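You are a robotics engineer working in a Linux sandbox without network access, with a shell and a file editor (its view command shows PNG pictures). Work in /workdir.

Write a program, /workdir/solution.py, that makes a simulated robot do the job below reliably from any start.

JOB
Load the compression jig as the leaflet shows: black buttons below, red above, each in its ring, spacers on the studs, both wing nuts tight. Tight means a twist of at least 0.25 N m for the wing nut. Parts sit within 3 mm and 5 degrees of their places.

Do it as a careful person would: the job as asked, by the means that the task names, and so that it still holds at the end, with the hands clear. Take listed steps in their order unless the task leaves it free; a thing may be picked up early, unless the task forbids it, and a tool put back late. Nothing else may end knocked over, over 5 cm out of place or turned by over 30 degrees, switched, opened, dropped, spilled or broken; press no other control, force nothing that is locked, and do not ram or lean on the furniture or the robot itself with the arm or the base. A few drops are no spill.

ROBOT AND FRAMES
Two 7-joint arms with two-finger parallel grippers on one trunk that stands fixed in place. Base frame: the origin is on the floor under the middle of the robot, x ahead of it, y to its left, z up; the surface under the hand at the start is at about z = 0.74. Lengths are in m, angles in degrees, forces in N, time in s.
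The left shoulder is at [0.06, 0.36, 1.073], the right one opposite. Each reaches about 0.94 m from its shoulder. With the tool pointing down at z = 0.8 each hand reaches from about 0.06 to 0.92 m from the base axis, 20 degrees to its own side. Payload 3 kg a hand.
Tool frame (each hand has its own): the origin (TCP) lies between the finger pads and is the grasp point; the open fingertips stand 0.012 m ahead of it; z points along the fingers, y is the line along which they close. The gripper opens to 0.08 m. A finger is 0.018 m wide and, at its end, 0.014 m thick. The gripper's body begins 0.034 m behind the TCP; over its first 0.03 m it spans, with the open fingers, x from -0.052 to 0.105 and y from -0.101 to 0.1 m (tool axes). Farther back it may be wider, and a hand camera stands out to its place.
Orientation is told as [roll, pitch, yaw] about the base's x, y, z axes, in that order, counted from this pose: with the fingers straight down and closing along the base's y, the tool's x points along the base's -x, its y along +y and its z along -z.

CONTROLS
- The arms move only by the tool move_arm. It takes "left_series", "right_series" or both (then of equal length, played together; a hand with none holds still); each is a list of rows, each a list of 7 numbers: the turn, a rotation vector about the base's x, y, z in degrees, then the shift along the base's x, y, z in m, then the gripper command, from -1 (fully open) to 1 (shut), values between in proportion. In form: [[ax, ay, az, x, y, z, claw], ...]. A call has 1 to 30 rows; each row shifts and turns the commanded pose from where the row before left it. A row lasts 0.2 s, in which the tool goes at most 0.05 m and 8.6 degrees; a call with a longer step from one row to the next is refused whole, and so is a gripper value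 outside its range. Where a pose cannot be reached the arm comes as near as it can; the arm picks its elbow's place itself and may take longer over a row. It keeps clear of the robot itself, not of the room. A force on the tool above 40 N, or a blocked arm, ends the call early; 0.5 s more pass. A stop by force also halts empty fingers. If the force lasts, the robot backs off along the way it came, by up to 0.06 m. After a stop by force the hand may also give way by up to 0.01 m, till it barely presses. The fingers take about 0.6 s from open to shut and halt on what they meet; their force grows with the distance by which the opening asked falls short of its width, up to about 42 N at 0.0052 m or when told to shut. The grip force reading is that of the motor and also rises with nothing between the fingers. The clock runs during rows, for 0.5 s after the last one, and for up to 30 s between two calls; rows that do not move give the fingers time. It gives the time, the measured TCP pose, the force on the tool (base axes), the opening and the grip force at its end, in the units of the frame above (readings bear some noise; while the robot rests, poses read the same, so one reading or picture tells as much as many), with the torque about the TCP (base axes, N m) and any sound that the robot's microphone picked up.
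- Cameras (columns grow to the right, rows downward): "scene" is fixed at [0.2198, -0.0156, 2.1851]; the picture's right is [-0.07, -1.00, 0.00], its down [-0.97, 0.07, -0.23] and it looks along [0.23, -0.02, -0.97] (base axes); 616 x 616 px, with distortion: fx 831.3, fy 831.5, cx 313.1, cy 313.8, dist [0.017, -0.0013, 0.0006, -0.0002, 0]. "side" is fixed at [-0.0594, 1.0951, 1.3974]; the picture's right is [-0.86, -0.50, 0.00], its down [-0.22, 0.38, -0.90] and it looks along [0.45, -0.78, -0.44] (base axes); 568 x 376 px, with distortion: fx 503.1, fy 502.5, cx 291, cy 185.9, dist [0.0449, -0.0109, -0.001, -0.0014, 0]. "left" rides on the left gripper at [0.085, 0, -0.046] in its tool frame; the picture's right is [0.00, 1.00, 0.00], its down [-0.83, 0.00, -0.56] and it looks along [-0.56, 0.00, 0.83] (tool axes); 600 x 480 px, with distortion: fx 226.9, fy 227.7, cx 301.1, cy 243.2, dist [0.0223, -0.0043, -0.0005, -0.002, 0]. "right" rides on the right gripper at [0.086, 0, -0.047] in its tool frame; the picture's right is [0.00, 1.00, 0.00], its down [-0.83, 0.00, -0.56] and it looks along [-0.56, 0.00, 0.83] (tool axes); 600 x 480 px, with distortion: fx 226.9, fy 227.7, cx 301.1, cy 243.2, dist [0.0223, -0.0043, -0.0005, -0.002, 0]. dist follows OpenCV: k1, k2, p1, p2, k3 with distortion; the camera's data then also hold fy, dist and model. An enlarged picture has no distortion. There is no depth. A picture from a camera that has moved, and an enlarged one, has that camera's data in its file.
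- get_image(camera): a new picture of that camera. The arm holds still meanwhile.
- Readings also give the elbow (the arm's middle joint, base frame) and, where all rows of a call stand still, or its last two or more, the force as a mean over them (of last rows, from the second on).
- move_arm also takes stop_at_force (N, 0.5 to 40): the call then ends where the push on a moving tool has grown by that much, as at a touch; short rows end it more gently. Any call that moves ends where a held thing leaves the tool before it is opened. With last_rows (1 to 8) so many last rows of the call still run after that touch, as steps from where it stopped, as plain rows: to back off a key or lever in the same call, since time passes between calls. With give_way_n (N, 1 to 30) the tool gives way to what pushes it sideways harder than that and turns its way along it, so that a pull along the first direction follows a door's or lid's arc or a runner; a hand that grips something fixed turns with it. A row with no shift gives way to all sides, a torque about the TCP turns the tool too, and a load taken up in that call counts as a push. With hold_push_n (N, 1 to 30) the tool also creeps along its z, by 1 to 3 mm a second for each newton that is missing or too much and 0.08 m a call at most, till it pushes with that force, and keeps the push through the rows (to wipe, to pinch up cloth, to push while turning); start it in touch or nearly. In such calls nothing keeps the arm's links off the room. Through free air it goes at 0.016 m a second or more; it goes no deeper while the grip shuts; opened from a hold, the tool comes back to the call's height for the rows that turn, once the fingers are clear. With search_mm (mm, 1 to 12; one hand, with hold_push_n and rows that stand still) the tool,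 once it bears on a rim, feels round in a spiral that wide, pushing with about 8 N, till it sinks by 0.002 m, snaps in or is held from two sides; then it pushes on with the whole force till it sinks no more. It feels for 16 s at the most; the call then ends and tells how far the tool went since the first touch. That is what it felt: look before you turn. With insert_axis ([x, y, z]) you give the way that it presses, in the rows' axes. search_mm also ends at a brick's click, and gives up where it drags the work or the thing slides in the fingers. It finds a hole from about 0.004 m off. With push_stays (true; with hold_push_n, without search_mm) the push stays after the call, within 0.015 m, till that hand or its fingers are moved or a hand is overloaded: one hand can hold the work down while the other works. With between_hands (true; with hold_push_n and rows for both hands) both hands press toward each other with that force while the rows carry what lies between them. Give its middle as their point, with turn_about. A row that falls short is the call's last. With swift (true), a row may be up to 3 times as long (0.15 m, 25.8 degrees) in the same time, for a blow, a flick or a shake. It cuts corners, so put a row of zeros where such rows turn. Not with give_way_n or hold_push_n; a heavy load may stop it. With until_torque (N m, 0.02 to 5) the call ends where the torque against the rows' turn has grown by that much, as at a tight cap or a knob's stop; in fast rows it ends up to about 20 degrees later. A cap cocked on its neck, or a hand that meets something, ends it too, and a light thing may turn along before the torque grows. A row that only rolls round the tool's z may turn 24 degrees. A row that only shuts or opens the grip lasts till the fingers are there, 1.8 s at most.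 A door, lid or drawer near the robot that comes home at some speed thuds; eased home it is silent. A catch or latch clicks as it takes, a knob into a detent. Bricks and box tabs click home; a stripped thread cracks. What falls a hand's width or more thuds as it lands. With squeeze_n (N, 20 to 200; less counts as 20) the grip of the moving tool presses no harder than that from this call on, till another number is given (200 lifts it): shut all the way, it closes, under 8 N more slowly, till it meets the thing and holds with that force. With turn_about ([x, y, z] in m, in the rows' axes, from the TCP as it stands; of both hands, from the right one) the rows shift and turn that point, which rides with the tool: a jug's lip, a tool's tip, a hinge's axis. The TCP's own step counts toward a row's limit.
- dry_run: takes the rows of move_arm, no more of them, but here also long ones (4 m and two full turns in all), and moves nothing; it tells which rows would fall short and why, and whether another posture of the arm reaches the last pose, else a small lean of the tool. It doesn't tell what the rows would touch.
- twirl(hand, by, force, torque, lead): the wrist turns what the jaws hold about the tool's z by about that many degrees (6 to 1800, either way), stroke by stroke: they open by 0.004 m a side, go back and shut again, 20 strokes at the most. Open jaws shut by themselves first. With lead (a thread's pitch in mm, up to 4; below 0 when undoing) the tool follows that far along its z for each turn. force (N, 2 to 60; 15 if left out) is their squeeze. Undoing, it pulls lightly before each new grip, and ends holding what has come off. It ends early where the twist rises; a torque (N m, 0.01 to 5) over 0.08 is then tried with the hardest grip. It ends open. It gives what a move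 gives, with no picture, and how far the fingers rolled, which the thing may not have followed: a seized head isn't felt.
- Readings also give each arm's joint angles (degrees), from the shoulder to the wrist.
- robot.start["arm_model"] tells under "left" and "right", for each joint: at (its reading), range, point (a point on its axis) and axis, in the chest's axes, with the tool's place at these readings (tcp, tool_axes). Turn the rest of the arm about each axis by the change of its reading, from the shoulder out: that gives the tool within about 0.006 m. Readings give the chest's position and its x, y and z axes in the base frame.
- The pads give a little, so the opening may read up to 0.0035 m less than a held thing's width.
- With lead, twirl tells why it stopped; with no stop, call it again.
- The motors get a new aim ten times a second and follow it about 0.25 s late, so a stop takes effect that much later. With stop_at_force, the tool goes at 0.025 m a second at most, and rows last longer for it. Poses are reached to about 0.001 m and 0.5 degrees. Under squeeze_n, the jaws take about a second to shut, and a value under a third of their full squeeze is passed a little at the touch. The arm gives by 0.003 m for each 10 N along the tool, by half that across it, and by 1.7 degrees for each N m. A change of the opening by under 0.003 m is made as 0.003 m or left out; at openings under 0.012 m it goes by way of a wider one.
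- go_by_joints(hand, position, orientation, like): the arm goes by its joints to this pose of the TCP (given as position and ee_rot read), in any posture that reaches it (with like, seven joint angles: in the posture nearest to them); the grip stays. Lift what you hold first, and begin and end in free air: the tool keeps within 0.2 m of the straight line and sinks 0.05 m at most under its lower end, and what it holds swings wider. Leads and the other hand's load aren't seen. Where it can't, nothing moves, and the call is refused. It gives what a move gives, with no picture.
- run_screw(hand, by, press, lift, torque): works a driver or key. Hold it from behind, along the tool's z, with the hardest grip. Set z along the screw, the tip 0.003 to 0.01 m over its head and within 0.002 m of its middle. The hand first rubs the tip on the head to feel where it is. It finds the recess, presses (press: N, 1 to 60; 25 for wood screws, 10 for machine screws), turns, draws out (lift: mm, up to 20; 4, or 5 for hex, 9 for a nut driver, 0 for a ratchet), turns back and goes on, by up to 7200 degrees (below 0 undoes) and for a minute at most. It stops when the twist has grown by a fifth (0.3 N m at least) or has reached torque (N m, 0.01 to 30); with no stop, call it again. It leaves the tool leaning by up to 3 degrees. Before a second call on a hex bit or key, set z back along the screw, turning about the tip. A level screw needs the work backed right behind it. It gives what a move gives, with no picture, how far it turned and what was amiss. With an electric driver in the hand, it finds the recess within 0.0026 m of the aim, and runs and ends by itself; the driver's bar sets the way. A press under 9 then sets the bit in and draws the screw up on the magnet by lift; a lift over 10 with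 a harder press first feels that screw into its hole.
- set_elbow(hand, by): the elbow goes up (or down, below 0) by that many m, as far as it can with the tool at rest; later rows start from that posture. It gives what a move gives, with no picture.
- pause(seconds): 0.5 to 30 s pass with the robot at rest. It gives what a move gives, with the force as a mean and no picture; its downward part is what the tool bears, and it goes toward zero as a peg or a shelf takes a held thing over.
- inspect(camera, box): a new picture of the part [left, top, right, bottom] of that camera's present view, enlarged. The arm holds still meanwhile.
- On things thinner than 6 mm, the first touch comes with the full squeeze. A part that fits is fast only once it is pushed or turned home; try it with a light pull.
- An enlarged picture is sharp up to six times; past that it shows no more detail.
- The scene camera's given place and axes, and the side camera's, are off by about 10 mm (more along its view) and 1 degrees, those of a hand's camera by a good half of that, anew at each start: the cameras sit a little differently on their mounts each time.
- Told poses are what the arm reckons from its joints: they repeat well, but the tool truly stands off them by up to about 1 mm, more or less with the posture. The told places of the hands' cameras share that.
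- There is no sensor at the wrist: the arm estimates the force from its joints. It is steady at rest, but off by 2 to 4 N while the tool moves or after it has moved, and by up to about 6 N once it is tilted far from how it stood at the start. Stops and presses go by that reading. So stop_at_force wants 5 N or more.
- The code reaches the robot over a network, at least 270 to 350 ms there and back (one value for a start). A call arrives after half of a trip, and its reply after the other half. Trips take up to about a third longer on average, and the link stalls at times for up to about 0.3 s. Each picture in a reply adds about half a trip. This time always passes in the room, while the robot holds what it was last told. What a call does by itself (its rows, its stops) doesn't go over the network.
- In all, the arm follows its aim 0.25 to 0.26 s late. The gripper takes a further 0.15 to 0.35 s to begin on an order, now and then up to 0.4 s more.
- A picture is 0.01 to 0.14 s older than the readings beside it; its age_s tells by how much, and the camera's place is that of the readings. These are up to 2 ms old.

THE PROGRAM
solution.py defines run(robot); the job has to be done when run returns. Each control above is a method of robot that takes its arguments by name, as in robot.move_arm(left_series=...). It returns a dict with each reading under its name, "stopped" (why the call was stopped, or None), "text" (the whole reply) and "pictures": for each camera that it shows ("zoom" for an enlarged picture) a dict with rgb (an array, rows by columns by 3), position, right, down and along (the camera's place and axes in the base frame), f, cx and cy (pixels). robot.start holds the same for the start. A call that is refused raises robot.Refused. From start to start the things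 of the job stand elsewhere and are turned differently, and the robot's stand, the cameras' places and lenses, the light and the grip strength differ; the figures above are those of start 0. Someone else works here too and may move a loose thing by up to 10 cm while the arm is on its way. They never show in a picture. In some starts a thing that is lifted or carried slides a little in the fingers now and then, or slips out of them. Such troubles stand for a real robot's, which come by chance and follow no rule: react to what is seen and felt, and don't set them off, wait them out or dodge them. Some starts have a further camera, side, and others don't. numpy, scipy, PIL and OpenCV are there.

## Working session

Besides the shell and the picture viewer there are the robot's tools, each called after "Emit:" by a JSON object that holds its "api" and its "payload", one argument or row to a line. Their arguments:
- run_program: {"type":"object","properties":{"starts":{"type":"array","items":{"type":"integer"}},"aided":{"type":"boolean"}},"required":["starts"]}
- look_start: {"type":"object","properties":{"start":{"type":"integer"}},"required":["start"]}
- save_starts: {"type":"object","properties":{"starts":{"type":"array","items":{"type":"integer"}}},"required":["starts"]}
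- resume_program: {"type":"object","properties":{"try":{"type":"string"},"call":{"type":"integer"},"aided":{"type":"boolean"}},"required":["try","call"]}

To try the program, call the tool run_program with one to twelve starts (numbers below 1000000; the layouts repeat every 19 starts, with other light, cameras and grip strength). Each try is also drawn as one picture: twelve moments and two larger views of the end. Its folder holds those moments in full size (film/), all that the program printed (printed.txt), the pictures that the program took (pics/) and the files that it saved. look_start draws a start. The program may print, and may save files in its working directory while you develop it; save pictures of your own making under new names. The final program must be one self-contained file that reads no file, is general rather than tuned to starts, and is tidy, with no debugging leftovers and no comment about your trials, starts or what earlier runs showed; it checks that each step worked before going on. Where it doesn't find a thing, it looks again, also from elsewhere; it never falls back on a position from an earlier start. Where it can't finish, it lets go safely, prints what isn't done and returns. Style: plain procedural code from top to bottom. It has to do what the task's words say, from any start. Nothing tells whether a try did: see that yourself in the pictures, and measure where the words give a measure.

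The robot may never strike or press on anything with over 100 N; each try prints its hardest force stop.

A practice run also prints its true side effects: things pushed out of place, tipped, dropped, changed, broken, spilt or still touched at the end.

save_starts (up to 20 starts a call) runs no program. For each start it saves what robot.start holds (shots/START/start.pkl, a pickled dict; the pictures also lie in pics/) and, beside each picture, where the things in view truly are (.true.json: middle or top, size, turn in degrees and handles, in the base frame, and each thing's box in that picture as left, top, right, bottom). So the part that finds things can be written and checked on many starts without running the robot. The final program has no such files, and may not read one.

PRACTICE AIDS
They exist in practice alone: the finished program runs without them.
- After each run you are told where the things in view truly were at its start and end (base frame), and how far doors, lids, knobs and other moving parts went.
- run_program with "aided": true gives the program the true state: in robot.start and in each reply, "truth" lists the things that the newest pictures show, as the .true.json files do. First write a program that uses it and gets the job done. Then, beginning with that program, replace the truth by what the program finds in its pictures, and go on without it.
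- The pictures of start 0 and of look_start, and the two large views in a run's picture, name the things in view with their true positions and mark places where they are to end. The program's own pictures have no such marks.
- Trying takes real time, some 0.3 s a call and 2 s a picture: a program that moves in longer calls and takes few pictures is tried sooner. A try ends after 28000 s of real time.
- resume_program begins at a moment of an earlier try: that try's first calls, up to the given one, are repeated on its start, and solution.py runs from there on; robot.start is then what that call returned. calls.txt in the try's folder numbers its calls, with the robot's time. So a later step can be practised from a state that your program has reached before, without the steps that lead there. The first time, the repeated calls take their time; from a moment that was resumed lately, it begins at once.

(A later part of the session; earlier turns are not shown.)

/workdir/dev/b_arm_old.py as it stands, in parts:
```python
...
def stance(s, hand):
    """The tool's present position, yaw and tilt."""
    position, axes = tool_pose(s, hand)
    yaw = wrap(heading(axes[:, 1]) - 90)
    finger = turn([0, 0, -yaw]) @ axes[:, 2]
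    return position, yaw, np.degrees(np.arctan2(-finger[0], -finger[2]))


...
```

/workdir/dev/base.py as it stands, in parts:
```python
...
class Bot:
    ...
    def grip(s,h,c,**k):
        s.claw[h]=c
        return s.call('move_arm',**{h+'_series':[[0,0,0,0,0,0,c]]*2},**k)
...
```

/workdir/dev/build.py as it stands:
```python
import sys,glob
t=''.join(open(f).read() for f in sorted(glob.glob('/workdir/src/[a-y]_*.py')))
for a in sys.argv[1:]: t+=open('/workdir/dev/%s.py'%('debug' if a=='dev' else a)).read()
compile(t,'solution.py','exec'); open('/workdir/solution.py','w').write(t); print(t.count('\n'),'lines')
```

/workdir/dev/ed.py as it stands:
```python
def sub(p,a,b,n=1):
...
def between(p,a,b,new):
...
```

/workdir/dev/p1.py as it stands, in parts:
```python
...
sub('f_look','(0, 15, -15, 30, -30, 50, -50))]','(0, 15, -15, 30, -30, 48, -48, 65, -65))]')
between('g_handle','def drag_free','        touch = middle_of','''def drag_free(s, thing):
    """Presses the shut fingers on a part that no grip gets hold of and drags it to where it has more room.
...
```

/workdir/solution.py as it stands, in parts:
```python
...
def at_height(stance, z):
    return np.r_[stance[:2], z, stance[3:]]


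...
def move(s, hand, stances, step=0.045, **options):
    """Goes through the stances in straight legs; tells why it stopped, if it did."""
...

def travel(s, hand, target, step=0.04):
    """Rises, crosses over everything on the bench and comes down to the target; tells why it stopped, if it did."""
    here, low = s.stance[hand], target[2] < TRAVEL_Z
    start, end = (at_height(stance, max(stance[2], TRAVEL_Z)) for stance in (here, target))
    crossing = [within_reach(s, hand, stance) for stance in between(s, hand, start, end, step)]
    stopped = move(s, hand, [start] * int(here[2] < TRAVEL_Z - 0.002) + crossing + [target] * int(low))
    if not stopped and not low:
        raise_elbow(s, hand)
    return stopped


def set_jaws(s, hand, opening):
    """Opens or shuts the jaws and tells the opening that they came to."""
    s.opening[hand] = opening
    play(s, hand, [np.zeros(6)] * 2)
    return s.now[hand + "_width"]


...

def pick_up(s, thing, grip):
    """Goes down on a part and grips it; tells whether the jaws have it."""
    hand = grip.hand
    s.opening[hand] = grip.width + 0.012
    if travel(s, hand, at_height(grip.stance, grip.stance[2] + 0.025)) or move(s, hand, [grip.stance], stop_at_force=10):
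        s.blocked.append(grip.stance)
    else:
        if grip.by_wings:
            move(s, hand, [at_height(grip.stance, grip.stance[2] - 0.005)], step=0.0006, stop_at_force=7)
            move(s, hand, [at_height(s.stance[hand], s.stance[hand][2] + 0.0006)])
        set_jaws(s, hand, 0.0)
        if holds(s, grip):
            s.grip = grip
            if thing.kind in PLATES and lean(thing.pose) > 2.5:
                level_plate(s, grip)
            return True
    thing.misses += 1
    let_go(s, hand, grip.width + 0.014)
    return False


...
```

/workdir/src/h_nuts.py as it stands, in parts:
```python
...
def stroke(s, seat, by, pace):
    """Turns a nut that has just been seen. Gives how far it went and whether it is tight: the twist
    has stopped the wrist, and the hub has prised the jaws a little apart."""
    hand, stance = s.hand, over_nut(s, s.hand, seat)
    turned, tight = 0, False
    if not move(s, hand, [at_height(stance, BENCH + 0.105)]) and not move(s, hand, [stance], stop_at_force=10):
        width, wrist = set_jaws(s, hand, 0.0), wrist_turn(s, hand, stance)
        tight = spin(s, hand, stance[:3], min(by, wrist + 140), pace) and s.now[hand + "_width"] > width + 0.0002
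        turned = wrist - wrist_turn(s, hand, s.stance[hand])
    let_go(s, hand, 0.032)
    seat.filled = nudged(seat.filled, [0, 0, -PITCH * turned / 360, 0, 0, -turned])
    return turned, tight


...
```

```bash
cd /workdir && cat src/c_shapes.py src/d_fit.py src/e_find.py
```

```text
# ---------------------------------------------------------------- shapes
# A shape has edges (rows of point, direction and a flag for painted lines), rods (upright
# cylinders, whose outline depends on the viewpoint), solids (convex sets of planes) and a skin
# of points. A pose is the middle of a thing's underside and the matrix of its axes.

def straight(a, b, spacing=0.003):
    count = int(np.linalg.norm(b - a) / spacing) + 1
    points = a + np.outer((np.arange(count) + 0.5) / count, b - a)
    return np.c_[points, np.tile((b - a) / np.linalg.norm(b - a), (count, 1)), np.zeros(count)]


def circle(x, z, radius, painted=False):
    angle = np.linspace(0, 2 * np.pi, 6 + int(radius / 0.0004), endpoint=False)
    cos, sin, one = np.cos(angle), np.sin(angle), np.ones(len(angle))
    return np.c_[x + radius * cos, radius * sin, z * one, -sin, cos, 0 * one, painted * one]


def marks(*edges):
    return SimpleNamespace(edges=list(edges), rods=[], solids=[], skin=[])


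def convex(points):
    return np.unique(ConvexHull(points).equations.round(7), axis=0)


def cylinder(x, radius, low, high, bevel=0.0002):
    rims = [circle(x, z, radius - 0.0001) for z in (low + bevel, high - bevel)]
    skin = [circle(x, z, radius)[::2] for z in np.linspace(low, high, 2 + int((high - low) / 0.008))]
    return SimpleNamespace(edges=rims, rods=[(x, radius, low + bevel, high - bevel)], solids=[convex(np.vstack([rim[::2, :3] for rim in rims]))], skin=skin)


def prism(near, far):
    near, far = np.array(near), np.array(far)
    edges = [straight(a, b) for a, b in [*zip(near, np.roll(near, 1, 0)), *zip(far, np.roll(far, 1, 0)), *zip(near, far)]]
    return SimpleNamespace(edges=edges, rods=[], solids=[convex(np.vstack([near, far]))], skin=edges)


def slab(length, width, low, high, bevel):
    corners = ((1, 1), (1, -1), (-1, -1), (-1, 1))
    block = prism([(x * length / 2, y * width / 2, low) for x, y in corners],
                  [(x * (length / 2 - bevel), y * (width / 2 - bevel), high) for x, y in corners])
    block.skin = block.skin + [straight(np.array([-length / 2, y, high]), np.array([length / 2, y, high]), 0.008)
                               for y in np.arange(0.006 - width / 2, width / 2, 0.012)]
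    return block


def joined(*pieces):
    return SimpleNamespace(edges=np.vstack([e for p in pieces for e in p.edges]), rods=[r for p in pieces for r in p.rods],
                           solids=[c for p in pieces for c in p.solids], skin=np.vstack([k for p in pieces for k in p.skin])[:, :3])


def rings(z):
    return marks(*[circle(x, z, RING_RADIUS, painted=True) for x in RINGS])


def wing(side):
    corners = ((0.008, 0.0016), (0.015, 0.0041), (0.0209, 0.014), (0.0197, 0.021), (0.0121, 0.021), (0.0074, 0.011))
    return prism(*[[(side * x, y, z) for x, z in corners] for y in (-0.0018, 0.0018)])


STUDS = (-0.0665, 0.0665)
RINGS = (0.0, -0.035, 0.035)
RING_RADIUS, BASE_TOP, STUD_TOP, REST_TOP = 0.01582, 0.018, 0.073, 0.014
HEIGHT = {"spacer": 0.0094, "black": 0.0125, "red": 0.0125, "middle": 0.008, "top": 0.008, "nut": 0.021}
WIDTH = {"spacer": 0.022, "black": 0.029, "red": 0.029, "middle": 0.048, "top": 0.048, "nut": 0.018}
PLATES, BUTTONS = ("middle", "top"), ("black", "red")
PLATE = [slab(0.166, 0.048, 0, 0.008, 0.0004), marks(*[circle(x, 0.008, 0.0048) for x in STUDS])]
SHAPES = {
    "jig": joined(slab(0.1796, 0.0696, 0.002, BASE_TOP, 0.0005), rings(BASE_TOP),
                  *[cylinder(x, 0.0039, BASE_TOP, 0.071) for x in STUDS], marks(*[circle(x, STUD_TOP, 0.003) for x in STUDS])),
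    "spacer": joined(cylinder(0, 0.011, 0, 0.0094), marks(circle(0, 0.0094, 0.005), circle(0, 0, 0.005))),
    "black": joined(cylinder(0, 0.0145, 0, 0.0125, 0.001)),
    "red": joined(cylinder(0, 0.0145, 0, 0.0125, 0.001)),
    "middle": joined(*PLATE, rings(0.008)),
    "top": joined(*PLATE),
    "nut": joined(cylinder(0, 0.009, 0, 0.011, 0.0003), wing(1), wing(-1), marks(circle(0, 0.011, 0.0042), circle(0, 0, 0.0042))),
}


def upright(x, y, z, yaw=0.0):
    return np.array([x, y, z]), turn([0, 0, yaw])


def spot(pose, local):
    return pose[0] + np.asarray(local) @ pose[1].T


def chained(outer, inner):
    return spot(outer, inner[0]), outer[1] @ inner[1]


def inverse(pose):
    return -pose[0] @ pose[1], pose[1].T


def nudged(pose, change):
    """The pose shifted and turned along its own axes."""
    return spot(pose, change[:3]), pose[1] @ turn(change[3:])


def lean(pose):
    return np.degrees(np.arccos(np.clip(pose[1][2, 2], -1, 1)))


def placed_solids(solids, pose):
    return [np.c_[c[:, :3] @ pose[1].T, c[:, 3] - c[:, :3] @ pose[1].T @ pose[0]] for c in solids]


def placed_shape(shape, pose):
    """A shape as a piece of a larger one; its rods are left out."""
    edges = np.c_[spot(pose, shape.edges[:, :3]), shape.edges[:, 3:6] @ pose[1].T, shape.edges[:, 6]]
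    return SimpleNamespace(edges=[edges], rods=[], solids=placed_solids(shape.solids, pose), skin=[spot(pose, shape.skin)])


def hand_boxes(opening):
    """The palm, camera, wrist and fingers as boxes (lowest and highest corner) in the tool's frame."""
    half = opening / 2
    boxes = [((-0.021, -0.102, -0.065), (0.021, 0.102, -0.034)), ((-0.032, -0.102, -0.105), (0.032, 0.102, -0.055)),
             ((-0.053, -0.04, -0.1), (-0.02, 0.04, -0.044)), ((0.02, -0.014, -0.1), (0.108, 0.014, -0.0485)),
             ((-0.055, -0.055, -0.25), (0.055, 0.055, -0.1))]
    for reach, thick, low, high in ((0.009, 0.014, -0.007, 0.012), (0.011, 0.027, -0.034, -0.007)):
        boxes += [((-reach, half, low), (reach, half + thick, high)), ((-reach, -half - thick, low), (reach, -half, high))]
    return np.array(boxes)


def box_solid(low, high):
    return np.c_[np.vstack([np.eye(3), -np.eye(3)]), np.r_[-high, low]]


def unhidden(points, eye, solids):
    """Which points have a free line of sight to the eye."""
    free = np.ones(len(points), bool)
    for planes in solids:
        outside = points @ planes[:, :3].T + planes[:, 3] + 0.0003
        rate = (eye - points) @ planes[:, :3].T + 1e-12
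        crossing = -outside / rate
        enter = np.where(rate < 0, crossing, 0).max(1, initial=0)
        leave = np.where(rate > 0, crossing, 1).min(1, initial=1)
        free &= enter >= leave
    return free


# ---------------------------------------------------------------- pictures and edge fitting

def told_camera(picture):
    left, _, right = np.linalg.svd(np.array([picture["right"], picture["down"], picture["along"]]).T)
    return np.array(picture["position"]), left @ right


def as_view(s, hand, picture):
    """A picture with its corrected camera, its shade of white and the hand's own parts that block it.
    Contrast is reckoned against no less than its dimmest level, so that the grain in dark places makes no edges."""
    rgb, told = picture["rgb"].astype(np.float32), told_camera(picture)
    tool = chained(told, inverse(s.told_mount[hand]))
    screens = [box_solid(low - 0.001, high + 0.001) for low, high in hand_boxes(s.now[hand + "_width"])[[0, 5, 6, 7, 8]]]
    some = rgb[::4, ::4].reshape(-1, 3)
    grain = np.median(np.sqrt((cv2.Sobel(cv2.GaussianBlur(rgb, (0, 0), 1.0), cv2.CV_32F, 1, 0, scale=1 / 8) ** 2).mean(2)))
    return SimpleNamespace(
        hand=hand, rgb=rgb, told=told, camera=nudged(told, s.mount_error[hand]), screens=placed_solids(screens, tool),
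        focal=np.array([picture["f"], picture.get("fy", picture["f"])]), centre=np.array([picture["cx"], picture["cy"]]),
        dist=picture.get("dist", np.zeros(5)), white=np.median(some[some.min(1) >= np.percentile(some.min(1), 65)], axis=0),
        dimmest=float(300 * grain), strength=None)


def snap(s, hand, points=None, margin=0.015, finest=0.00028):
    """A new view from a hand's camera; enlarged to the given points, if there are any, but no pixel under finest."""
    if points is None:
        return as_view(s, hand, order(s, "get_image", camera=hand)["pictures"][hand])
    camera = nudged(chained(tool_pose(s.stance[hand]), s.told_mount[hand]), s.mount_error[hand])
    lens = s.lens[hand]
    frame, pixels = np.array(lens.rgb.shape[1::-1]), project(lens, points, camera)
    size = np.linalg.norm(points.mean(0) - camera[0]) / lens.focal[0]
    low, high = np.clip(pixels.min(0) - margin / size, 0, frame), np.clip(pixels.max(0) + margin / size, 0, frame)
    extent = frame * np.clip(((high - low) / frame).max(), min(finest / size, 0.9), 1)
    corner = np.clip((low + high - extent) / 2, 0, frame - extent)
    box = [int(value) for value in np.r_[corner, corner + extent]]
    return as_view(s, hand, order(s, "inspect", camera=hand, box=box)["pictures"]["zoom"])


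def project(view, points, camera=None):
    """The pixels of points; those far out of the field of view get pixels outside the picture."""
    eye, axes = camera or view.camera
    local = (points - eye) @ axes
    depth = np.maximum(local[..., 2], 1e-4)
    x, y = np.clip(local[..., 0] / depth, -1.7, 1.7), np.clip(local[..., 1] / depth, -1.7, 1.7)
    k1, k2, p1, p2 = view.dist[:4]
    r2 = x * x + y * y
    gain = 1 + k1 * r2 + k2 * r2 * r2 + 2 * p1 * y + 2 * p2 * x
    return np.stack([x * gain + p2 * r2, y * gain + p1 * r2], -1) * view.focal + view.centre


def in_picture(view, pixels, border=4):
    return ((pixels > border) & (pixels < np.array(view.rgb.shape[1::-1]) - 1 - border)).all(-1)


def sample(image, pixels):
    pixels = pixels.astype(np.float32)
    return cv2.remap(image, pixels[..., 0], pixels[..., 1], cv2.INTER_LINEAR, borderMode=cv2.BORDER_REPLICATE)


def seen_edges(view, shape, pose, screens):
    """The edge points of a thing that show in the view: in its own frame, with their normals in the picture."""
    edges = [shape.edges]
    eye = (view.camera[0] - pose[0]) @ pose[1]
    for x, radius, low, high in shape.rods:
        away = np.hypot(eye[0] - x, eye[1])
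        for side in (-1, 1) if away > radius else ():
            angle = np.arctan2(eye[1], eye[0] - x) + side * np.arccos(radius / away)
            foot = np.array([x + radius * np.cos(angle), radius * np.sin(angle), low])
            edges.append(straight(foot, foot + UP * (high - low), 0.002))
    edges = np.vstack(edges)
    edges = edges[unhidden(edges[:, :3], eye, shape.solids)]
    points = spot(pose, edges[:, :3])
    pixels = project(view, points)
    along = project(view, spot(pose, edges[:, :3] + 1e-4 * edges[:, 3:6])) - pixels
    normals = along[:, ::-1] * [1, -1] / (np.linalg.norm(along, axis=1, keepdims=True) + 1e-12)
    keep = in_picture(view, pixels) & unhidden(points, view.camera[0], view.screens + screens)
    return edges[keep, :3], normals[keep], edges[keep, 6] > 0


def edge_strength(view):
    """Maps from 0 to 1 for eight directions of steps in colour, then for eight of dark lines."""
    if view.strength is None:
        smooth = cv2.GaussianBlur(view.rgb, (0, 0), 1.0)
        grey = smooth.mean(2)
        level = np.maximum(cv2.GaussianBlur(grey, (0, 0), 3) + 20, view.dimmest)
        gx, gy = (cv2.Sobel(smooth, cv2.CV_32F, *d, scale=1 / 8) for d in ((1, 0), (0, 1)))
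        xx, xy, yy = (gx * gx).mean(2), (gx * gy).mean(2), (gy * gy).mean(2)
        hxx, hxy, hyy = (cv2.Sobel(grey, cv2.CV_32F, *d, scale=1 / 4) for d in ((2, 0), (1, 1), (0, 2)))
        steps, lines = [], []
        for angle in np.arange(8) * np.pi / 8:
            cc, cs, ss = (np.float32(v) for v in (np.cos(angle) ** 2, np.sin(2 * angle), np.sin(angle) ** 2))
            across = np.maximum(cc * xx + cs * xy + ss * yy, 0)
            steps.append(np.sqrt(across) - np.sqrt(np.maximum(xx + yy - across, 0)))
            across = cc * hxx + cs * hxy + ss * hyy
            lines.append(2 * (across - np.abs(hxx + hyy - across)))
        contrast = np.maximum(np.array(steps + lines), 0) / level
        view.strength = contrast ** 2 / (contrast ** 2 + 0.02 ** 2)
    return view.strength


def pixel_size(view, point):
    return max((point - view.camera[0]) @ view.camera[1][:, 2], 0.03) / view.focal[0]


def rough_fits(views, shape, poses, screens, span, step):
    """Tries each pose at level shifts of up to span; gives the shifted poses, best first."""
    ticks = np.arange(-round(span / step), round(span / step) + 1) * step
    shifts = np.array(list(product(ticks, ticks, [0.0])))
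    scores = np.zeros((len(poses), len(shifts)))
    for view in views:
        size = 2 * int(0.4 * step / pixel_size(view, poses[0][0]) + 0.5) + 1
        maps = np.array([cv2.blur(cv2.dilate(m, np.ones((size, size))), (3, 3)) for m in edge_strength(view)])
        for score, pose in zip(scores, poses):
            points, normals, painted = seen_edges(view, shape, pose, screens)
            layer = np.round(np.arctan2(normals[:, 1], normals[:, 0]) * 8 / np.pi).astype(int) % 8 + 8 * painted
            pixels = project(view, spot(pose, points) + shifts[:, None])
            u, v = np.clip(np.round(pixels).astype(int), 0, np.array(maps.shape[:0:-1]) - 1).transpose(2, 0, 1)
            score += (maps[layer, v, u] * in_picture(view, pixels)).sum(1) / (len(points) + 10)
    return [(poses[k][0] + shifts[scores[k].argmax()], poses[k][1]) for k in np.argsort(-scores.max(1))]


def nearest_edges(view, pixels, normals, painted, reach, line_width):
    """For each pixel the offset along its normal to the best edge within reach, and that edge's contrast."""
    gap = int(np.clip(round(2 * line_width), 3, 10))
    ticks = np.arange(-2 * reach - gap, 2 * reach + gap + 1) / 2
    middle = pixels[:, None] + ticks[None, :, None] * normals[:, None]
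    along = normals[:, None, ::-1] * [1, -1]
    profile = sum(sample(view.rgb, middle + k * along) for k in (-1.5, 0, 1.5)) / 3
    profile = np.stack([cv2.GaussianBlur(np.ascontiguousarray(profile[..., c]), (7, 1), 1.3) for c in range(3)], -1)
    grey = profile.mean(2)
    step = np.sqrt(((np.roll(profile, -1, 1) - np.roll(profile, 1, 1)) ** 2).mean(2))
    line = (np.roll(grey, gap, 1) + np.roll(grey, -gap, 1)) / 2 - grey
    contrast = np.where(painted[:, None], line / 2, step)[:, gap:-gap] / np.maximum(grey.mean(1, keepdims=True) + 20, view.dimmest)
    ticks = ticks[gap:-gap]
    peaks = (contrast[:, 1:-1] >= contrast[:, :-2]) & (contrast[:, 1:-1] > contrast[:, 2:])
    merit = peaks * np.minimum(contrast[:, 1:-1], 0.04 + contrast[:, 1:-1] / 4) * np.exp(-(ticks[1:-1] / reach) ** 2)
    best, rows = merit.argmax(1) + 1, np.arange(len(pixels))
    before, top, after = (contrast[rows, best + k] for k in (-1, 0, 1))
    offset = ticks[best] + np.clip(0.25 * (before - after) / np.minimum(before - 2 * top + after, -1e-9), -0.25, 0.25)
    return offset, top * (merit.max(1) > 0)


def edge_misses(view, shape, pose, screens, reach):
    """For a thing's seen edge points: their place, normal, pixel, offset to the picture's edge and trust in it."""
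    points, normals, painted = seen_edges(view, shape, pose, screens)
    pixels = project(view, spot(pose, points))
    if not len(points):
        return points, normals, painted, pixels, np.zeros(0), np.zeros(0)
    offset, contrast = nearest_edges(view, pixels, normals, painted, reach, 0.0012 / pixel_size(view, pose[0]))
    return points, normals, painted, pixels, offset, np.clip(contrast / 0.012 - 0.5, 0, 1)


def fine_fit(views, shape, start, screens, slack):
    """Moves a pose onto the pictures' edges; slack is how far it may be off along and about its own axes.
    Gives the pose and the share of the shape's edges that the pictures confirm."""
    change, slack = np.zeros(6), np.asarray(slack)
    for reach in (6, 4, 3, 2, 2):
        pose, columns = nudged(start, change), []
        for view in views:
            points, normals, painted, pixels, offset, trust = edge_misses(view, shape, pose, screens, reach)
            slopes = [((project(view, spot(nudged(start, change + d), points)) - pixels) * normals).sum(1) * 1e3
                      for d in np.diag(slack * 1e-3)]
            scale = np.full(len(points), max(0.6, 0.00025 / pixel_size(view, pose[0])))
            columns.append(np.array([painted, offset, trust, scale, *slopes]))
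        painted, offset, trust, scale, *slopes = np.hstack(columns)
        slopes, move_by = np.array(slopes).T, np.zeros(6)
        for spread in (reach / 2, reach / 3, 0, 0):
            weight = trust * (1 + 2 * painted) / (1 + ((offset - slopes @ move_by) / np.maximum(spread, scale)) ** 2)
            weighted = slopes.T * weight / (4 * scale) ** 2
            move_by = np.linalg.solve(weighted @ slopes + np.eye(6), weighted @ offset - change / slack)
        change += move_by * slack
    agreed = trust * (np.abs(offset - slopes @ move_by) < 1.7 * scale)
    return nudged(start, change), agreed.sum() / (len(agreed) + 5)


def fit(views, shape, poses, screens, slack, span=0.006, step=0.0015):
    """The best fit near any of the poses, and how well it is confirmed."""
    starts = rough_fits(views, shape, poses, screens, span, step)[:3]
    return max((fine_fit(views, shape, start, screens, slack) for start in starts), key=lambda found: found[1])


# ---------------------------------------------------------------- colours and maps of the bench

CELL = 0.002
GRID = np.dstack(np.meshgrid(np.arange(0.14, 1.16, CELL), np.arange(-0.72, 0.72, CELL), indexing="ij"))


def ramp(value, zero, one):
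    return np.clip((value - zero) / (one - zero), 0, 1)


def tints(colours):
    """How much colours, given as shares of white, look like a red button, the top plate, a spacer or none of them."""
    red, green, blue = np.moveaxis(np.log(colours + 0.04), -1, 0)
    shares = {"red": ramp(red - green, 0.4, 0.7), "top": ramp(blue - red, 0.35, 0.6)}
    shares["spacer"] = ramp(green - blue, 0.2, 0.5) * (1 - shares["red"])
    return shares, 1 - np.max(list(shares.values()), axis=0)


def colour_agrees(view, kind, pose, screens):
    skin = SHAPES[kind].skin
    points = spot(pose, skin.mean(0) + 0.75 * (skin - skin.mean(0)))
    pixels = project(view, points)
    pixels = pixels[in_picture(view, pixels) & unhidden(points, view.camera[0], view.screens + screens)]
    if len(pixels) < 5:
        return False
    colour = np.median(sample(view.rgb, pixels[None])[0], axis=0) / view.white
    shares, plain = tints(colour)
    return shares.get(kind, plain) > 0.4 and (kind != "black" or colour.mean() < 0.55)


def disc(radius):
    count = round(radius / CELL)
    return (np.hypot(*np.mgrid[-count:count + 1, -count:count + 1]) <= count + 0.3).astype(np.uint8)


def averaged(image, kernel):
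    return cv2.filter2D(image.astype(np.float32), -1, kernel / kernel.sum())


def cell(place):
    return tuple(np.clip(np.round((place[:2] - GRID[0, 0]) / CELL).astype(int), 0, np.array(GRID.shape[:2]) - 1))


def flattened(view, z):
    """The view as a map of the level z: its colours as shares of white, and which cells it shows."""
    points = np.dstack([GRID, np.full(GRID.shape[:2], z)])
    pixels, coarse = project(view, points), points[::3, ::3]
    free = unhidden(coarse.reshape(-1, 3), view.camera[0], view.screens).reshape(coarse.shape[:2])
    free = cv2.resize(cv2.erode(free.astype(np.uint8), np.ones((7, 7))), GRID.shape[1::-1])
    blur = 0.3 * CELL * view.focal[0] / (view.camera[0][2] - z)
    return sample(cv2.GaussianBlur(view.rgb, (0, 0), blur), pixels) / view.white, in_picture(view, pixels) & (free > 0)


def likeness(view, z):
    """Maps of how much each cell looks like each sort of thing, and the weight of the view at each cell."""
    colours, shown = flattened(view, z)
    grey = colours.mean(2)
    around = cv2.morphologyEx(cv2.blur(np.where(shown, grey, 0), (3, 3)), cv2.MORPH_CLOSE, np.ones((31, 31)))
    maps, plain = tints(colours)
    maps["black"] = plain * ramp(grey / np.clip(around, 0.7, 1.3), 0.5, 0.35)
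    maps["nut"] = (plain - maps["black"]) * ramp(grey / np.maximum(around, 0.6), 0.92, 0.75)
    maps["bench"] = plain - maps["black"] - maps["nut"]
    eye = view.camera[0]
    slant = np.linalg.norm(GRID - eye[:2], axis=2) / (eye[2] - z)
    return maps, shown / (1 + slant ** 2) ** 3


def merged_maps(views, z):
    """The views' likeness maps as a weighted mean, and which cells any of them shows."""
    each = [likeness(view, z) for view in views]
    total = sum(weight for _, weight in each)
    return {key: sum(maps[key] * weight for maps, weight in each) / (total + 1e-9) for key in each[0][0]}, total > 0


def bench_top(maps):
    """The largest stretch of bare bench, with the things on it."""
    bare = cv2.morphologyEx((maps["bench"] > 0.6).astype(np.uint8), cv2.MORPH_OPEN, disc(0.01))
    outlines, _ = cv2.findContours(bare, cv2.RETR_EXTERNAL, cv2.CHAIN_APPROX_SIMPLE)
    return cv2.drawContours(np.zeros_like(bare), [max(outlines, key=cv2.contourArea)], 0, 1, -1) > 0


def depth_inside(region):
    return cv2.distanceTransform(region.astype(np.uint8), cv2.DIST_L2, 5) * CELL


def clutter_points(maps, shown, top, parts):
    """Points on the plates' rest and on what stands at the back, where the leaflet leans away from the robot.
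    What lies close to the given points of parts is left out."""
    border = (np.cumsum(top, axis=0) > 20) & ~top & shown & (depth_inside(~top) < 0.012)
    feet, blue = (places[cKDTree(parts[:, :2]).query(places)[0] > 0.014]
                  for places in (GRID[::4, ::4][border[::4, ::4]], GRID[::3, ::3][(top & (maps["top"] > 0.6))[::3, ::3]]))
    layers = [(feet + [0.6 * z, 0], z) for z in np.arange(0.005, 0.2, 0.015)] + [(blue, 0.005)]
    return np.vstack([np.c_[places, np.full(len(places), BENCH + z)] for places, z in layers])


def peaks(score, least, spacing):
    """The places and scores of a map's peaks, highest first."""
    score, found = score.astype(np.float32), []
    while score.max() > least:
        row, column = np.unravel_index(score.argmax(), score.shape)
        found.append((GRID[row, column], float(score[row, column])))
        cv2.circle(score, (int(column), int(row)), round(spacing / CELL), 0, -1)
    return found


def blob_scores(maps, kind):
    """How much each cell looks like the middle of a small part."""
    radius = 0.012 if kind == "nut" else WIDTH[kind] / 2 - 0.002
    surround = disc(0.032) - np.pad(disc(0.022), 5)
    return averaged(maps[kind], disc(radius)) - averaged(maps[kind], surround) - 0.4 * averaged(1 - maps["bench"], surround)


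def ring_rows(view, height=0.02):
    """Where a view shows three rings in a row: place, yaw and score, best first."""
    colours, shown = flattened(view, BENCH + height)
    grey = colours.mean(2)
    lines = ramp(cv2.morphologyEx(grey, cv2.MORPH_BLACKHAT, np.ones((5, 5))) / (grey + 0.1), 0, 0.12) * shown
    radius = np.hypot(*np.mgrid[-10:11, -10:11]) * CELL
    ring = averaged(lines, np.exp(-((radius - RING_RADIUS) / 0.0015) ** 2)) - averaged(lines, disc(0.011))
    yaws = np.arange(0, 180, 3)
    rows = np.array([np.min([np.roll(ring, np.round(towards(yaw)[:2] * x / CELL).astype(int), (0, 1)) for x in RINGS], axis=0)
                     for yaw in yaws])
    return [(place, yaws[rows[(slice(None), *cell(place))].argmax()], score) for place, score in peaks(rows.max(0), 0.3, 0.06)]


def blue_bars(maps, width):
    """Where the maps show something blue of about a plate's length and at least of some width: place and yaw."""
    blue = cv2.morphologyEx((maps["top"] > 0.5).astype(np.uint8), cv2.MORPH_CLOSE, disc(0.006))
    outlines, _ = cv2.findContours(cv2.morphologyEx(blue, cv2.MORPH_OPEN, disc(width / 2)), cv2.RETR_EXTERNAL, cv2.CHAIN_APPROX_NONE)
    found = []
    for outline in outlines:
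        (x, y), sides, angle = cv2.minAreaRect(GRID[outline[:, 0, 1], outline[:, 0, 0]].astype(np.float32))
        if 0.12 < max(sides) < 0.21 and min(sides) < 0.085:
            found.append((np.array([x, y]), angle + 90 * (sides[1] > sides[0])))
    return found
```

```bash
cd /workdir && cat src/f_look.py; python3 -m pyflakes --version 2>&1 | head -1; cat dev/ed.py
```

```text
# ---------------------------------------------------------------- finding things

LEVEL = [0.005, 0.005, 0.0002, 0.1, 0.1, 4]
FREE = [0.005, 0.005, 0.005, 8, 8, 8]
SURE = 0.55


def stacked(s):
    """The jig and the parts on it, as kinds and poses."""
    return [("jig", s.jig)] + [(seat.kind, chained(s.jig, seat.filled)) for seat in s.seats if seat.filled]


def stack_shape(s):
    """The jig with the parts on it, as one shape. The nuts, which turn, are not part of it."""
    parts = [placed_shape(SHAPES[seat.kind], seat.filled) for seat in s.seats if seat.filled and seat.kind != "nut"]
    stack = joined(placed_shape(SHAPES["jig"], upright(0, 0, 0)), *parts)
    stack.rods = SHAPES["jig"].rods
    return stack


def solids_of(things):
    return [solid for kind, pose in things for solid in placed_solids(SHAPES[kind].solids, pose)]


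def skins_of(things):
    return np.vstack([spot(pose, SHAPES[kind].skin) for kind, pose in things])


def loose_part(kind, pose):
    return SimpleNamespace(kind=kind, pose=pose, tries=0, misses=0)


def others(s, thing=None):
    return stacked(s) + [(other.kind, other.pose) for other in s.loose if other is not thing]


def covers(kind, pose, place, margin):
    """Whether a thing's outline, widened by the margin, takes in a place."""
    local = (np.r_[place[:2], pose[0][2]] - pose[0]) @ pose[1]
    return bool((np.abs(local[:2]) < np.abs(SHAPES[kind].skin[:, :2]).max(0) + margin).all())


def middle_of(thing):
    return spot(thing.pose, SHAPES[thing.kind].skin.mean(0))


def lies_on_jig(s, thing):
    return any(covers("jig", s.jig, point, -0.002) for point in spot(thing.pose, SHAPES[thing.kind].skin[::5]))


def turned_about(pose, angles):
    return [(pose[0], turn([0, 0, angle]) @ pose[1]) for angle in angles]


def views_of_bench(s, shift):
    views = []
    for hand in HANDS:
        make_way(s, hand)
        for x, y in ((0.47, 0.26), (0.68, 0.34), (0.66, 0.06)):
            travel(s, hand, within_reach(s, hand, [x + shift[0], (y + shift[1]) * SIDE[hand], 1.08, 0, 14, 0]))
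            views.append(snap(s, hand))
    return views


def ringed_things(views):
    """The best sightings of the empty jig and of the middle plate."""
    best = {}
    for view in views:
        for place, yaw, score in ring_rows(view)[:3]:
            fits = {kind: fit([view], SHAPES[kind], [upright(*place, BENCH + z, yaw) for z in levels], [], FREE, 0.012, 0.003)
                    for kind, levels in (("jig", [0]), ("middle", [0, REST_TOP]))}
            kind = max(fits, key=lambda name: fits[name][1])
            if fits[kind][1] + score > best.get(kind, (None, 0.75))[1]:
                best[kind] = upright(*place, BENCH + REST_TOP * (kind == "middle"), yaw), fits[kind][1] + score
    return {kind: pose for kind, (pose, _) in best.items()}


def calibrate(s, hand, kind, pose):
    """Finds how the camera sits on the hand from four views of a row of rings; tells whether they agreed."""
    make_way(s, hand)
    sideways, sightings = towards(heading(pose[0] - s.shoulder[hand]) + 90), []
    for swing, offset in ((-120, 0.03), (-40, -0.03), (40, 0.03), (120, -0.03)):
        place = np.r_[pose[0][:2], BENCH + 0.135] + offset * sideways
        travel(s, hand, within_reach(s, hand, np.r_[place, 0, 0, easy_yaw(s, hand, place) + swing]))
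        view = snap(s, hand, spot(pose, SHAPES[kind].skin), 0.03)
        guesses = [nudged(pose, [0, 0, z, 0, 0, yaw]) for z in (0, -0.01, 0.01) for yaw in (0, -4, 4)]
        seen, quality = fit([view], SHAPES[kind], guesses, [], [0.01, 0.01, 0.01, 2, 2, 3], 0.032, 0.002)
        points, normals, painted, pixels, miss, trust = edge_misses(view, SHAPES[kind], seen, [], 2)
        if quality < 0.4 or trust[painted].sum() < 60:
            return False
        sightings.append((view, points[painted], normals[painted], (pixels + normals * miss[:, None])[painted], trust[painted]))
    slack = np.r_[[0.006] * 3, [0.6] * 3, 0.03, 0.03, 0.0001, 0.001, 0.001, 5, ([0.0003] * 3 + [0.1] * 3) * len(sightings)]

    def misses(scaled):
        mount, target, *wobbles = (scaled * slack).reshape(-1, 6)
        off = [((project(view, spot(nudged(pose, target), points), nudged(nudged(view.told, mount), wobble)) - pixels) * normals).sum(1) * trust
               for (view, points, normals, pixels, trust), wobble in zip(sightings, wobbles)]
        return np.concatenate([scaled, 2 * np.concatenate(off)])

    solved = least_squares(misses, np.zeros(len(slack)), loss="soft_l1")
    if np.abs(solved.x[12:]).max() > 3 or solved.fun.std() > 0.7:
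        return False
    s.mount_error[hand] = solved.x[:6] * slack[:6]
    return True


def get_bearings(s):
    """Finds the jig, calibrates both hands' cameras and lists the parts."""
    waiting = list(HANDS[::-1])
    for shift in s.rng.uniform(-0.05, 0.05, (4, 2)) * np.arange(4).clip(0, 1)[:, None]:
        views = views_of_bench(s, shift)
        ringed = ringed_things(views)
        if "jig" not in ringed:
            continue
        s.jig = ringed["jig"]
        for hand in list(waiting):
            kind = min(ringed, key=lambda name: abs(apart(ringed[name][0], s.shoulder[hand]) - 0.55) + 0.05 * (name != "jig"))
            if calibrate(s, hand, kind, ringed[kind]):
                waiting.remove(hand)
        if not waiting:
            for view in views:
                view.camera = nudged(view.told, s.mount_error[view.hand])
            return take_stock(s, views)
    raise RuntimeError("the jig was not found, or the cameras could not be calibrated on it")


def place_jig(s, views, span=0.006, held=()):
    """Fits the jig near where it last was; tells whether it is there. Its load helps where the view is hidden or far."""
    wide = span > 0.03
    guesses = turned_about(s.jig, range(-45, 46, 5) if wide else (0, -3, 3))
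    shape, screens = (stack_shape(s), held) if held or span > 0.02 else (SHAPES["jig"], stacked(s)[1:])
    pose, quality = fit(views, shape, guesses, solids_of(screens), LEVEL, span, 0.004 if wide else 0.0015 + span / 20)
    if quality < 0.4:
        return False
    s.jig = upright(*pose[0][:2], BENCH, heading(pose[1][:, 0]))
    return True


def nearest_views(views, place):
    """The two views that show a place best."""
    showing = [view for view in views if in_picture(view, project(view, place), 40)
               and unhidden(place[None], view.camera[0], view.screens)[0]]
    return sorted(showing or views, key=lambda view: apart(view.camera[0], place))[:2]


def strays(s, views, kind):
    """Sightings of a small part on the jig, away from the filled seats of its kind. A nut shows only on the top plate."""
    local, found = (GRID - s.jig[0][:2]) @ s.jig[1][:2, :2], []
    decks = [BASE_TOP] + [seat.place[2] + HEIGHT[seat.kind] for seat in s.seats if seat.filled and seat.kind in PLATES]
    for z in decks[2:] if kind == "nut" else {decks[0], decks[-1]}:
        maps, _ = merged_maps(views, BENCH + z + 0.007)
        free = (np.abs(local) < ([0.08, 0.021] if kind == "nut" else [0.1, 0.045])).all(2)
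        for seat in s.seats:
            if seat.filled and seat.kind == kind:
                free &= np.linalg.norm(local - seat.place[:2], axis=2) > WIDTH[kind] / 2 + (0.015 if kind == "nut" else 0.005)
        share = averaged(free * (1 - maps["top"] if kind == "nut" else maps[kind]), disc(WIDTH[kind] / 2 - 0.001))
        found += [(upright(*place, BENCH + z), score) for place, score in peaks(share, 0.45, WIDTH[kind])]
    return found


def plate_sightings(s, views, maps, kind):
    """Poses where the views may show a plate. One that was dropped may lean or lie higher, also on the jig."""
    guesses = blue_bars(maps, 0.036) if kind == "top" else [row[:2] for view in views for row in ring_rows(view)[:2]]
    heights, rolls, slack = [REST_TOP, 0], [0], LEVEL
    if kind in s.dropped:
        heights, rolls, slack = heights + [0.03, 0.045, 0.06, STUD_TOP], (0, 25, -25, 50, -50), FREE
        near = nearest_views(views, s.jig[0])
        guesses.append((s.jig[0][:2], heading(s.jig[1][:, 0])))
        for z in (0.02, 0.045, 0.07):
            guesses += blue_bars(merged_maps(near, BENCH + z)[0], 0.02) if kind == "top" else [row[:2] for view in near for row in ring_rows(view, z)[:2]]
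    found = []
    for place, yaw in guesses:
        near = nearest_views(views, np.r_[place, BENCH])
        poses = [nudged(upright(*place, BENCH + z, yaw), [0, 0, 0, roll, 0, 0]) for z in heights for roll in rolls]
        pose, quality = fit(near, SHAPES[kind], poses, [], slack, 0.018, 0.003)
        if colour_agrees(near[0], kind, pose, []):
            found.append((pose, quality))
    return found


def sightings(s, views, maps, kind):
    """Poses where the views may show a loose part of a kind, with their scores."""
    if kind in PLATES:
        found, blocking = plate_sightings(s, views, maps, kind), [("jig", s.jig)] * (kind not in s.dropped)
    else:
        found = [(upright(*place, BENCH), score) for place, score in peaks(blob_scores(maps, kind), 0.25, WIDTH[kind] * 0.9)]
        blocking = [other for other in others(s) if other[0] == "jig" or kind == "nut"]
    found = [(pose, score) for pose, score in found if min(apart(pose[0], s.shoulder[hand]) for hand in HANDS) < 0.9
             and not any(covers(*other, pose[0], 0.012 if kind == "nut" else 0.003) for other in blocking)]
    if kind in s.dropped and kind not in PLATES:
        found += strays(s, nearest_views(views, s.jig[0]), kind)
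    return found


def take_stock(s, views):
    """Lists the loose parts, the clutter and the bare places that the views show."""
    if not place_jig(s, nearest_views(views, s.jig[0]), 0.024):
        place_jig(s, nearest_views(views, s.jig[0]), 0.12)
    maps, shown = merged_maps(views, BENCH + 0.008)
    top = bench_top(maps)
    s.inland, s.bare, beyond = depth_inside(top), depth_inside(top & (maps["bench"] > 0.6)), depth_inside(~top)
    s.loose = []
    for kind in (*PLATES, *BUTTONS, "spacer", "nut"):
        wanted = sum(seat.kind == kind and not seat.filled for seat in s.seats)
        found = sightings(s, views, maps, kind) if wanted else []
        doubt = [np.interp(beyond[cell(pose[0])], (0, 0.002, 0.012, 0.035), (0, 0.1, 0.1, 0.4))
                 + 0.3 * sum(k == kind and apart(p, pose[0]) < 0.012 for k, p in s.blanks) for pose, _ in found]
        for rank in np.argsort([less - score for less, (_, score) in zip(doubt, found)]):
            pose, score = found[rank]
            listed = any(other.kind == kind and covers(kind, other.pose, pose[0], 0.012 if kind == "nut" else 0.003) for other in s.loose)
            if wanted and score - doubt[rank] > 0.15 and not listed:
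                s.loose.append(loose_part(kind, pose))
                wanted -= 1
    s.clutter = clutter_points(maps, shown, top, skins_of(others(s)))


def survey(s):
    take_stock(s, views_of_bench(s, s.rng.uniform(-0.04, 0.04, 2)))


def lookout(s, hand, place, yaw, z=TRAVEL_Z):
    """A stance from which the camera sees a place; beyond reach, one that faces it."""
    stance = np.r_[place[:2], z, 0, 0, yaw]
    if spare_reach(s, hand, stance) < -0.03:
        stance[5] = heading(place - s.shoulder[hand]) + wrap(yaw - heading(place - s.shoulder[hand])) / 3
    stance = within_reach(s, hand, stance)
    stance[5] = easy_yaw(s, hand, stance) + np.clip(wrist_turn(s, hand, stance), -138, 138)
    return stance


def resting_poses(kind, place, yaw, levels):
    """The ways a part may lie at a place, on any of the levels."""
    if kind in PLATES:
        turns = [turn([0, 0, yaw + a]) @ turn([0, t, 0]) @ turn([r, 0, 0])
                 for a, t, r in product((0, -6, 6), (0, 10, -10, 20, -20), (0, 15, -15, 30, -30, 48, -48, 65, -65))]
    elif kind == "nut":
        turns = [turn([0, 0, a]) @ turn([r, 0, 0]) @ turn([0, 0, spin])
                 for r, spin in ((0, 0), (180, 0), (122, 0), (90, 20), (90, -20), (45, 0)) for a in range(0, 360 if r % 180 else 180, 15)]
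    else:
        turns = [np.eye(3)] + [turn([0, 0, a]) @ turn([r, 0, 0]) for r in (30, 60, 90) for a in range(0, 360 if r < 90 else 180, 30)]
    skin = SHAPES[kind].skin
    return [(np.r_[place[:2] - (axes @ skin.mean(0))[:2], z - (skin @ axes[2]).min()], axes) for axes in turns for z in levels]


def stands_clear(kind, pose, solids):
    """Whether a part with this pose would be outside the bench and the solids."""
    skin = spot(pose, SHAPES[kind].skin)
    depth = np.max([BENCH - skin[:, 2]] + [-(skin @ planes[:, :3].T + planes[:, 3]).max(1) for planes in solids], axis=0)
    return (depth > 0.0025).mean() < 0.04


def examine(s, hand, thing):
    """Fits a part's pose from where the hand is and, unless it plainly stands upright, from a second side too."""
    kind, place = thing.kind, middle_of(thing)
    screens = solids_of([other for other in others(s, thing) if apart(other[1][0], place) < 0.15])
    views = [snap(s, hand, spot(thing.pose, SHAPES[kind].skin), 0.03)]
    if lean(thing.pose) < 3:
        angles = range(0, 180, 12) if kind == "nut" else (0, -4, 4) if kind in PLATES else [0]
        level = upright(*thing.pose[0], heading(thing.pose[1][:, 0]))
        pose, quality = fit(views, SHAPES[kind], turned_about(level, angles), screens, LEVEL, 0.015)
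        if quality > 0.65 and colour_agrees(views[0], kind, pose, screens):
            thing.pose = pose
            return True
    here = s.stance[hand]
    travel(s, hand, lookout(s, hand, place, here[5] - 100 * np.sign(wrist_turn(s, hand, here))))
    views.append(snap(s, hand, spot(thing.pose, SHAPES[kind].skin), 0.03))
    near = skins_of(others(s, thing))
    near = near[np.hypot(*(near - place)[:, :2].T) < (0.1 if kind in PLATES else 0.035)]
    levels = np.arange(BENCH, min(near[:, 2].max(initial=BENCH + REST_TOP), BENCH + STUD_TOP) + 0.004, 0.007)
    guesses = resting_poses(kind, place, heading(thing.pose[1][:, 0]), levels)
    rough = rough_fits(views, SHAPES[kind], guesses, screens, 0.02, 0.004 if kind in PLATES else 0.002)
    rough = sorted(rough[:60], key=lambda pose: not stands_clear(kind, pose, screens))[:4]
    changes = list(product([0], [0], (0, -0.003, 0.003), (0, -7, 7), (0, -4, 4), (0, -3, 3)))
    pose, quality = fit(views, SHAPES[kind], [nudged(pose, change) for pose in rough for change in changes], screens, FREE, 0.004, 0.001)
    if quality < 0.6 or not stands_clear(kind, pose, screens) or not any(colour_agrees(view, kind, pose, screens) for view in views):
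        return False
    thing.pose = pose
    return True


def check_stack(s):
    """Looks at the jig from above; a part of the open level that is not in its place counts as loose again."""
    hand = s.hand
    for swings in ([0], [50, -50], [50, -50]):
        make_way(s, hand)
        across, views = heading(s.jig[1][:, 1]), []
        yaw = min((across, across + 180), key=lambda angle: abs(wrap(angle - easy_yaw(s, hand, s.jig[0]))))
        for swing in swings:
            travel(s, hand, lookout(s, hand, s.jig[0], yaw + swing, TRAVEL_Z + 0.025))
            views.append(snap(s, hand, spot(s.jig, SHAPES["jig"].skin)))
        if place_jig(s, views):
            misses = [seat for seat in open_level(s) if not check_seat(s, views, seat)]
            if not misses or len(views) > 1:
                for seat in misses:
                    s.loose.insert(0, loose_part(seat.kind, chained(s.jig, seat.filled)))
                    s.dropped.add(seat.kind)
                    seat.filled = None
                s.checked = True
                return
        elif len(views) > 1:
            survey(s)
    raise RuntimeError("the jig is not seen any more")


def open_level(s):
    """The filled seats that no plate covers."""
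    filled = [seat for seat in s.seats if seat.filled]
    floor = max([seat.place[2] for seat in filled if seat.kind in PLATES], default=0)
    return [seat for seat in filled if seat.place[2] >= floor and seat.kind != "nut"]


def check_seat(s, views, seat):
    """Measures where a placed part sits and tells whether that is close enough. Its height shows only in two views."""
    screens = solids_of([("jig", s.jig)] + [(other.kind, chained(s.jig, other.filled)) for other in s.seats if other.filled and other is not seat])
    rises, slack = ([0], [0.003, 0.003, 0.0003, 0.3, 0.3, 2]) if len(views) == 1 else ((0, 0.003, 0.006), [0.003, 0.003, 0.002, 2, 2, 2])
    pose, quality = fit(views, SHAPES[seat.kind], [chained(s.jig, upright(*(seat.place + rise * UP))) for rise in rises], screens, slack)
    if quality < SURE + 0.1 * (len(views) == 1) or not colour_agrees(views[0], seat.kind, pose, screens):
        return False
    seat.filled = chained(inverse(s.jig), pose)
    return sits_well(seat, seat.filled)


def sits_well(seat, pose):
    """Whether a part with this pose on the jig is in its place; a nut may still stand high on its stud."""
    off, limit = pose[0] - seat.place, 0.0016 if seat.kind in BUTTONS else 0.0025
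    askew = seat.kind in PLATES and max(abs(wrap(heading(pose[1][:, 0]), 180)), lean(pose)) > 2
    return np.hypot(*off[:2]) < limit and abs(off[2]) < (0.012 if seat.kind == "nut" else 0.0018) and lean(pose) < 5 and not askew
python3.13: No module named pyflakes
def sub(p,a,b,n=1):
    p=p if p[0]=='/' else '/workdir/'+(p if '.' in p else 'src/'+p+'.py'); t=open(p).read(); assert a in t,(p,a); open(p,'w').write(t.replace(a,b) if n==0 else t.replace(a,b,n))
def between(p,a,b,new):
    p=p if p[0]=='/' else '/workdir/'+(p if '.' in p else 'src/'+p+'.py'); t=open(p).read(); i=t.index(a); j=t.index(b,i) if b else len(t); open(p,'w').write(t[:i]+new+t[j:])
```

```bash
cd /workdir && python3 - <<'E'
import sys; sys.path.insert(0,'dev')
from ed import *
between('g_handle','def pick_up','        set_jaws(s, hand, 0.0)','''def pick_up(s, thing, grip):
    """Goes down on a part and grips it; tells whether the jaws have it. For a grip by the wings it feels for the bench first."""
    hand, z = grip.hand, grip.stance[2]
    s.opening[hand] = grip.width + 0.012
    if travel(s, hand, at_height(grip.stance, z + 0.025)) or move(s, hand, [at_height(grip.stance, z + 0.003 * grip.by_wings)], stop_at_force=10):
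        s.blocked.append(grip.stance)
    else:
        if grip.by_wings:
            move(s, hand, [at_height(grip.stance, z - 0.005)], step=0.0006, stop_at_force=7)
            move(s, hand, [at_height(s.stance[hand], s.stance[hand][2] + 0.0006)])
''')
sub('b_arm','def travel(s, hand, target, step=0.04):','def travel(s, hand, target):')
sub('b_arm','between(s, hand, start, end, step)]','between(s, hand, start, end, 0.04)]')
t=open('src/h_nuts.py').read().rstrip('\n')+'\n'; open('src/h_nuts.py','w').write(t)
t=open('src/h_nuts.py').read(); open('src/h_nuts.py','w').write('\n\n'+t.lstrip('\n'))
t=open('src/i_run.py').read(); open('src/i_run.py','w').write('\n\n'+t.lstrip('\n'))
E
grep -n "travel(.*step" src/*.py dev/*.py | head; python3 dev/build.py; python3 - <<'E'
import ast,re,collections,builtins
t=open('/workdir/solution.py').read(); tree=ast.parse(t)
names=collections.Counter(n.id for n in ast.walk(tree) if isinstance(n,ast.Name) and isinstance(n.ctx,ast.Load))
tops=[]
for n in tree.body:
    if isinstance(n,ast.FunctionDef): tops.append(n.name)
    elif isinstance(n,ast.Assign): tops+=[x.id for tg in n.targets for x in ast.walk(tg) if isinstance(x,ast.Name)]
    elif isinstance(n,(ast.Import,ast.ImportFrom)): tops+=[(a.asname or a.name) for a in n.names]
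print('unused top',[x for x in tops if not names[x]], 'dups',[x for x,c in collections.Counter(tops).items() if c>1])
for f in ast.walk(tree):
    if isinstance(f,ast.FunctionDef):
        loads={n.id for n in ast.walk(f) if isinstance(n,ast.Name) and isinstance(n.ctx,ast.Load)}
        stores={n.id for n in ast.walk(f) if isinstance(n,ast.Name) and isinstance(n.ctx,ast.Store)}|{a.arg for x in ast.walk(f) if isinstance(x,ast.arguments) for a in x.args+x.kwonlyargs+([x.kwarg] if x.kwarg else [])+([x.vararg] if x.vararg else [])}
        un=[x for x in stores-loads if x!='_']
        if un: print(f.name,'unused',un)
        undefined=[x for x in loads-stores if x not in tops and not hasattr(builtins,x) and x not in {g.name for g in ast.walk(f) if isinstance(g,ast.FunctionDef)}]
        if undefined: print(f.name,'undefined?',undefined)
        shadow=[x for x in stores if x in tops]
        if shadow: print(f.name,'shadows',shadow)
print('long lines',[(i+1,len(l)) for i,l in enumerate(t.split('\n')) if len(l)>150])
print('triple blanks',[t[:m.start()].count('\n') for m in re.finditer(r'\n\n\n\n',t)])
attrs=collections.Counter(re.findall(r'\bs\.(\w+)',t)); print(attrs)
E
```

```text
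src/g_handle.py:194:        if not travel(s, hand, at_height(stance, stance[2] + 0.02)) and move(s, hand, [at_height(stance, stance[2] - 0.008)], step=0.001, stop_at_force=6):
dev/p1.py:38:between('g_handle','        if not travel(s, hand, at_height(stance, stance[2] + 0.03))','        let_go(s, hand, 0.0)','''        if not travel(s, hand, at_height(stance, stance[2] + 0.02)) and move(s, hand, [at_height(stance, stance[2] - 0.008)], step=0.001, stop_at_force=6):
1556 lines
unused top ['run'] dups []
rough_fits unused ['score']
nearest_edges shadows ['peaks']
calibrate shadows ['sightings']
resting_poses shadows ['spin']
run undefined? ['trouble']
misses undefined? ['pose', 'slack']
merit undefined? ['s', 'skin', 'beside', 'thing']
long lines [(214, 156), (814, 154), (1153, 158), (1165, 155), (1456, 160), (1498, 153)]
triple blanks []
Counter({'jig': 45, 'stance': 29, 'shoulder': 22, 'hand': 17, 'seats': 13, 'loose': 10, 'now': 9, 'opening': 8, 'dropped': 7, 'checked': 7, 'grip': 6, 'mount_error': 5, 'rng': 4, 'bare': 4, 'told_mount': 3, 'blanks': 3, 'blocked': 3, 'lens': 2, 'inland': 2, 'clutter': 2, 'robot': 1})
```

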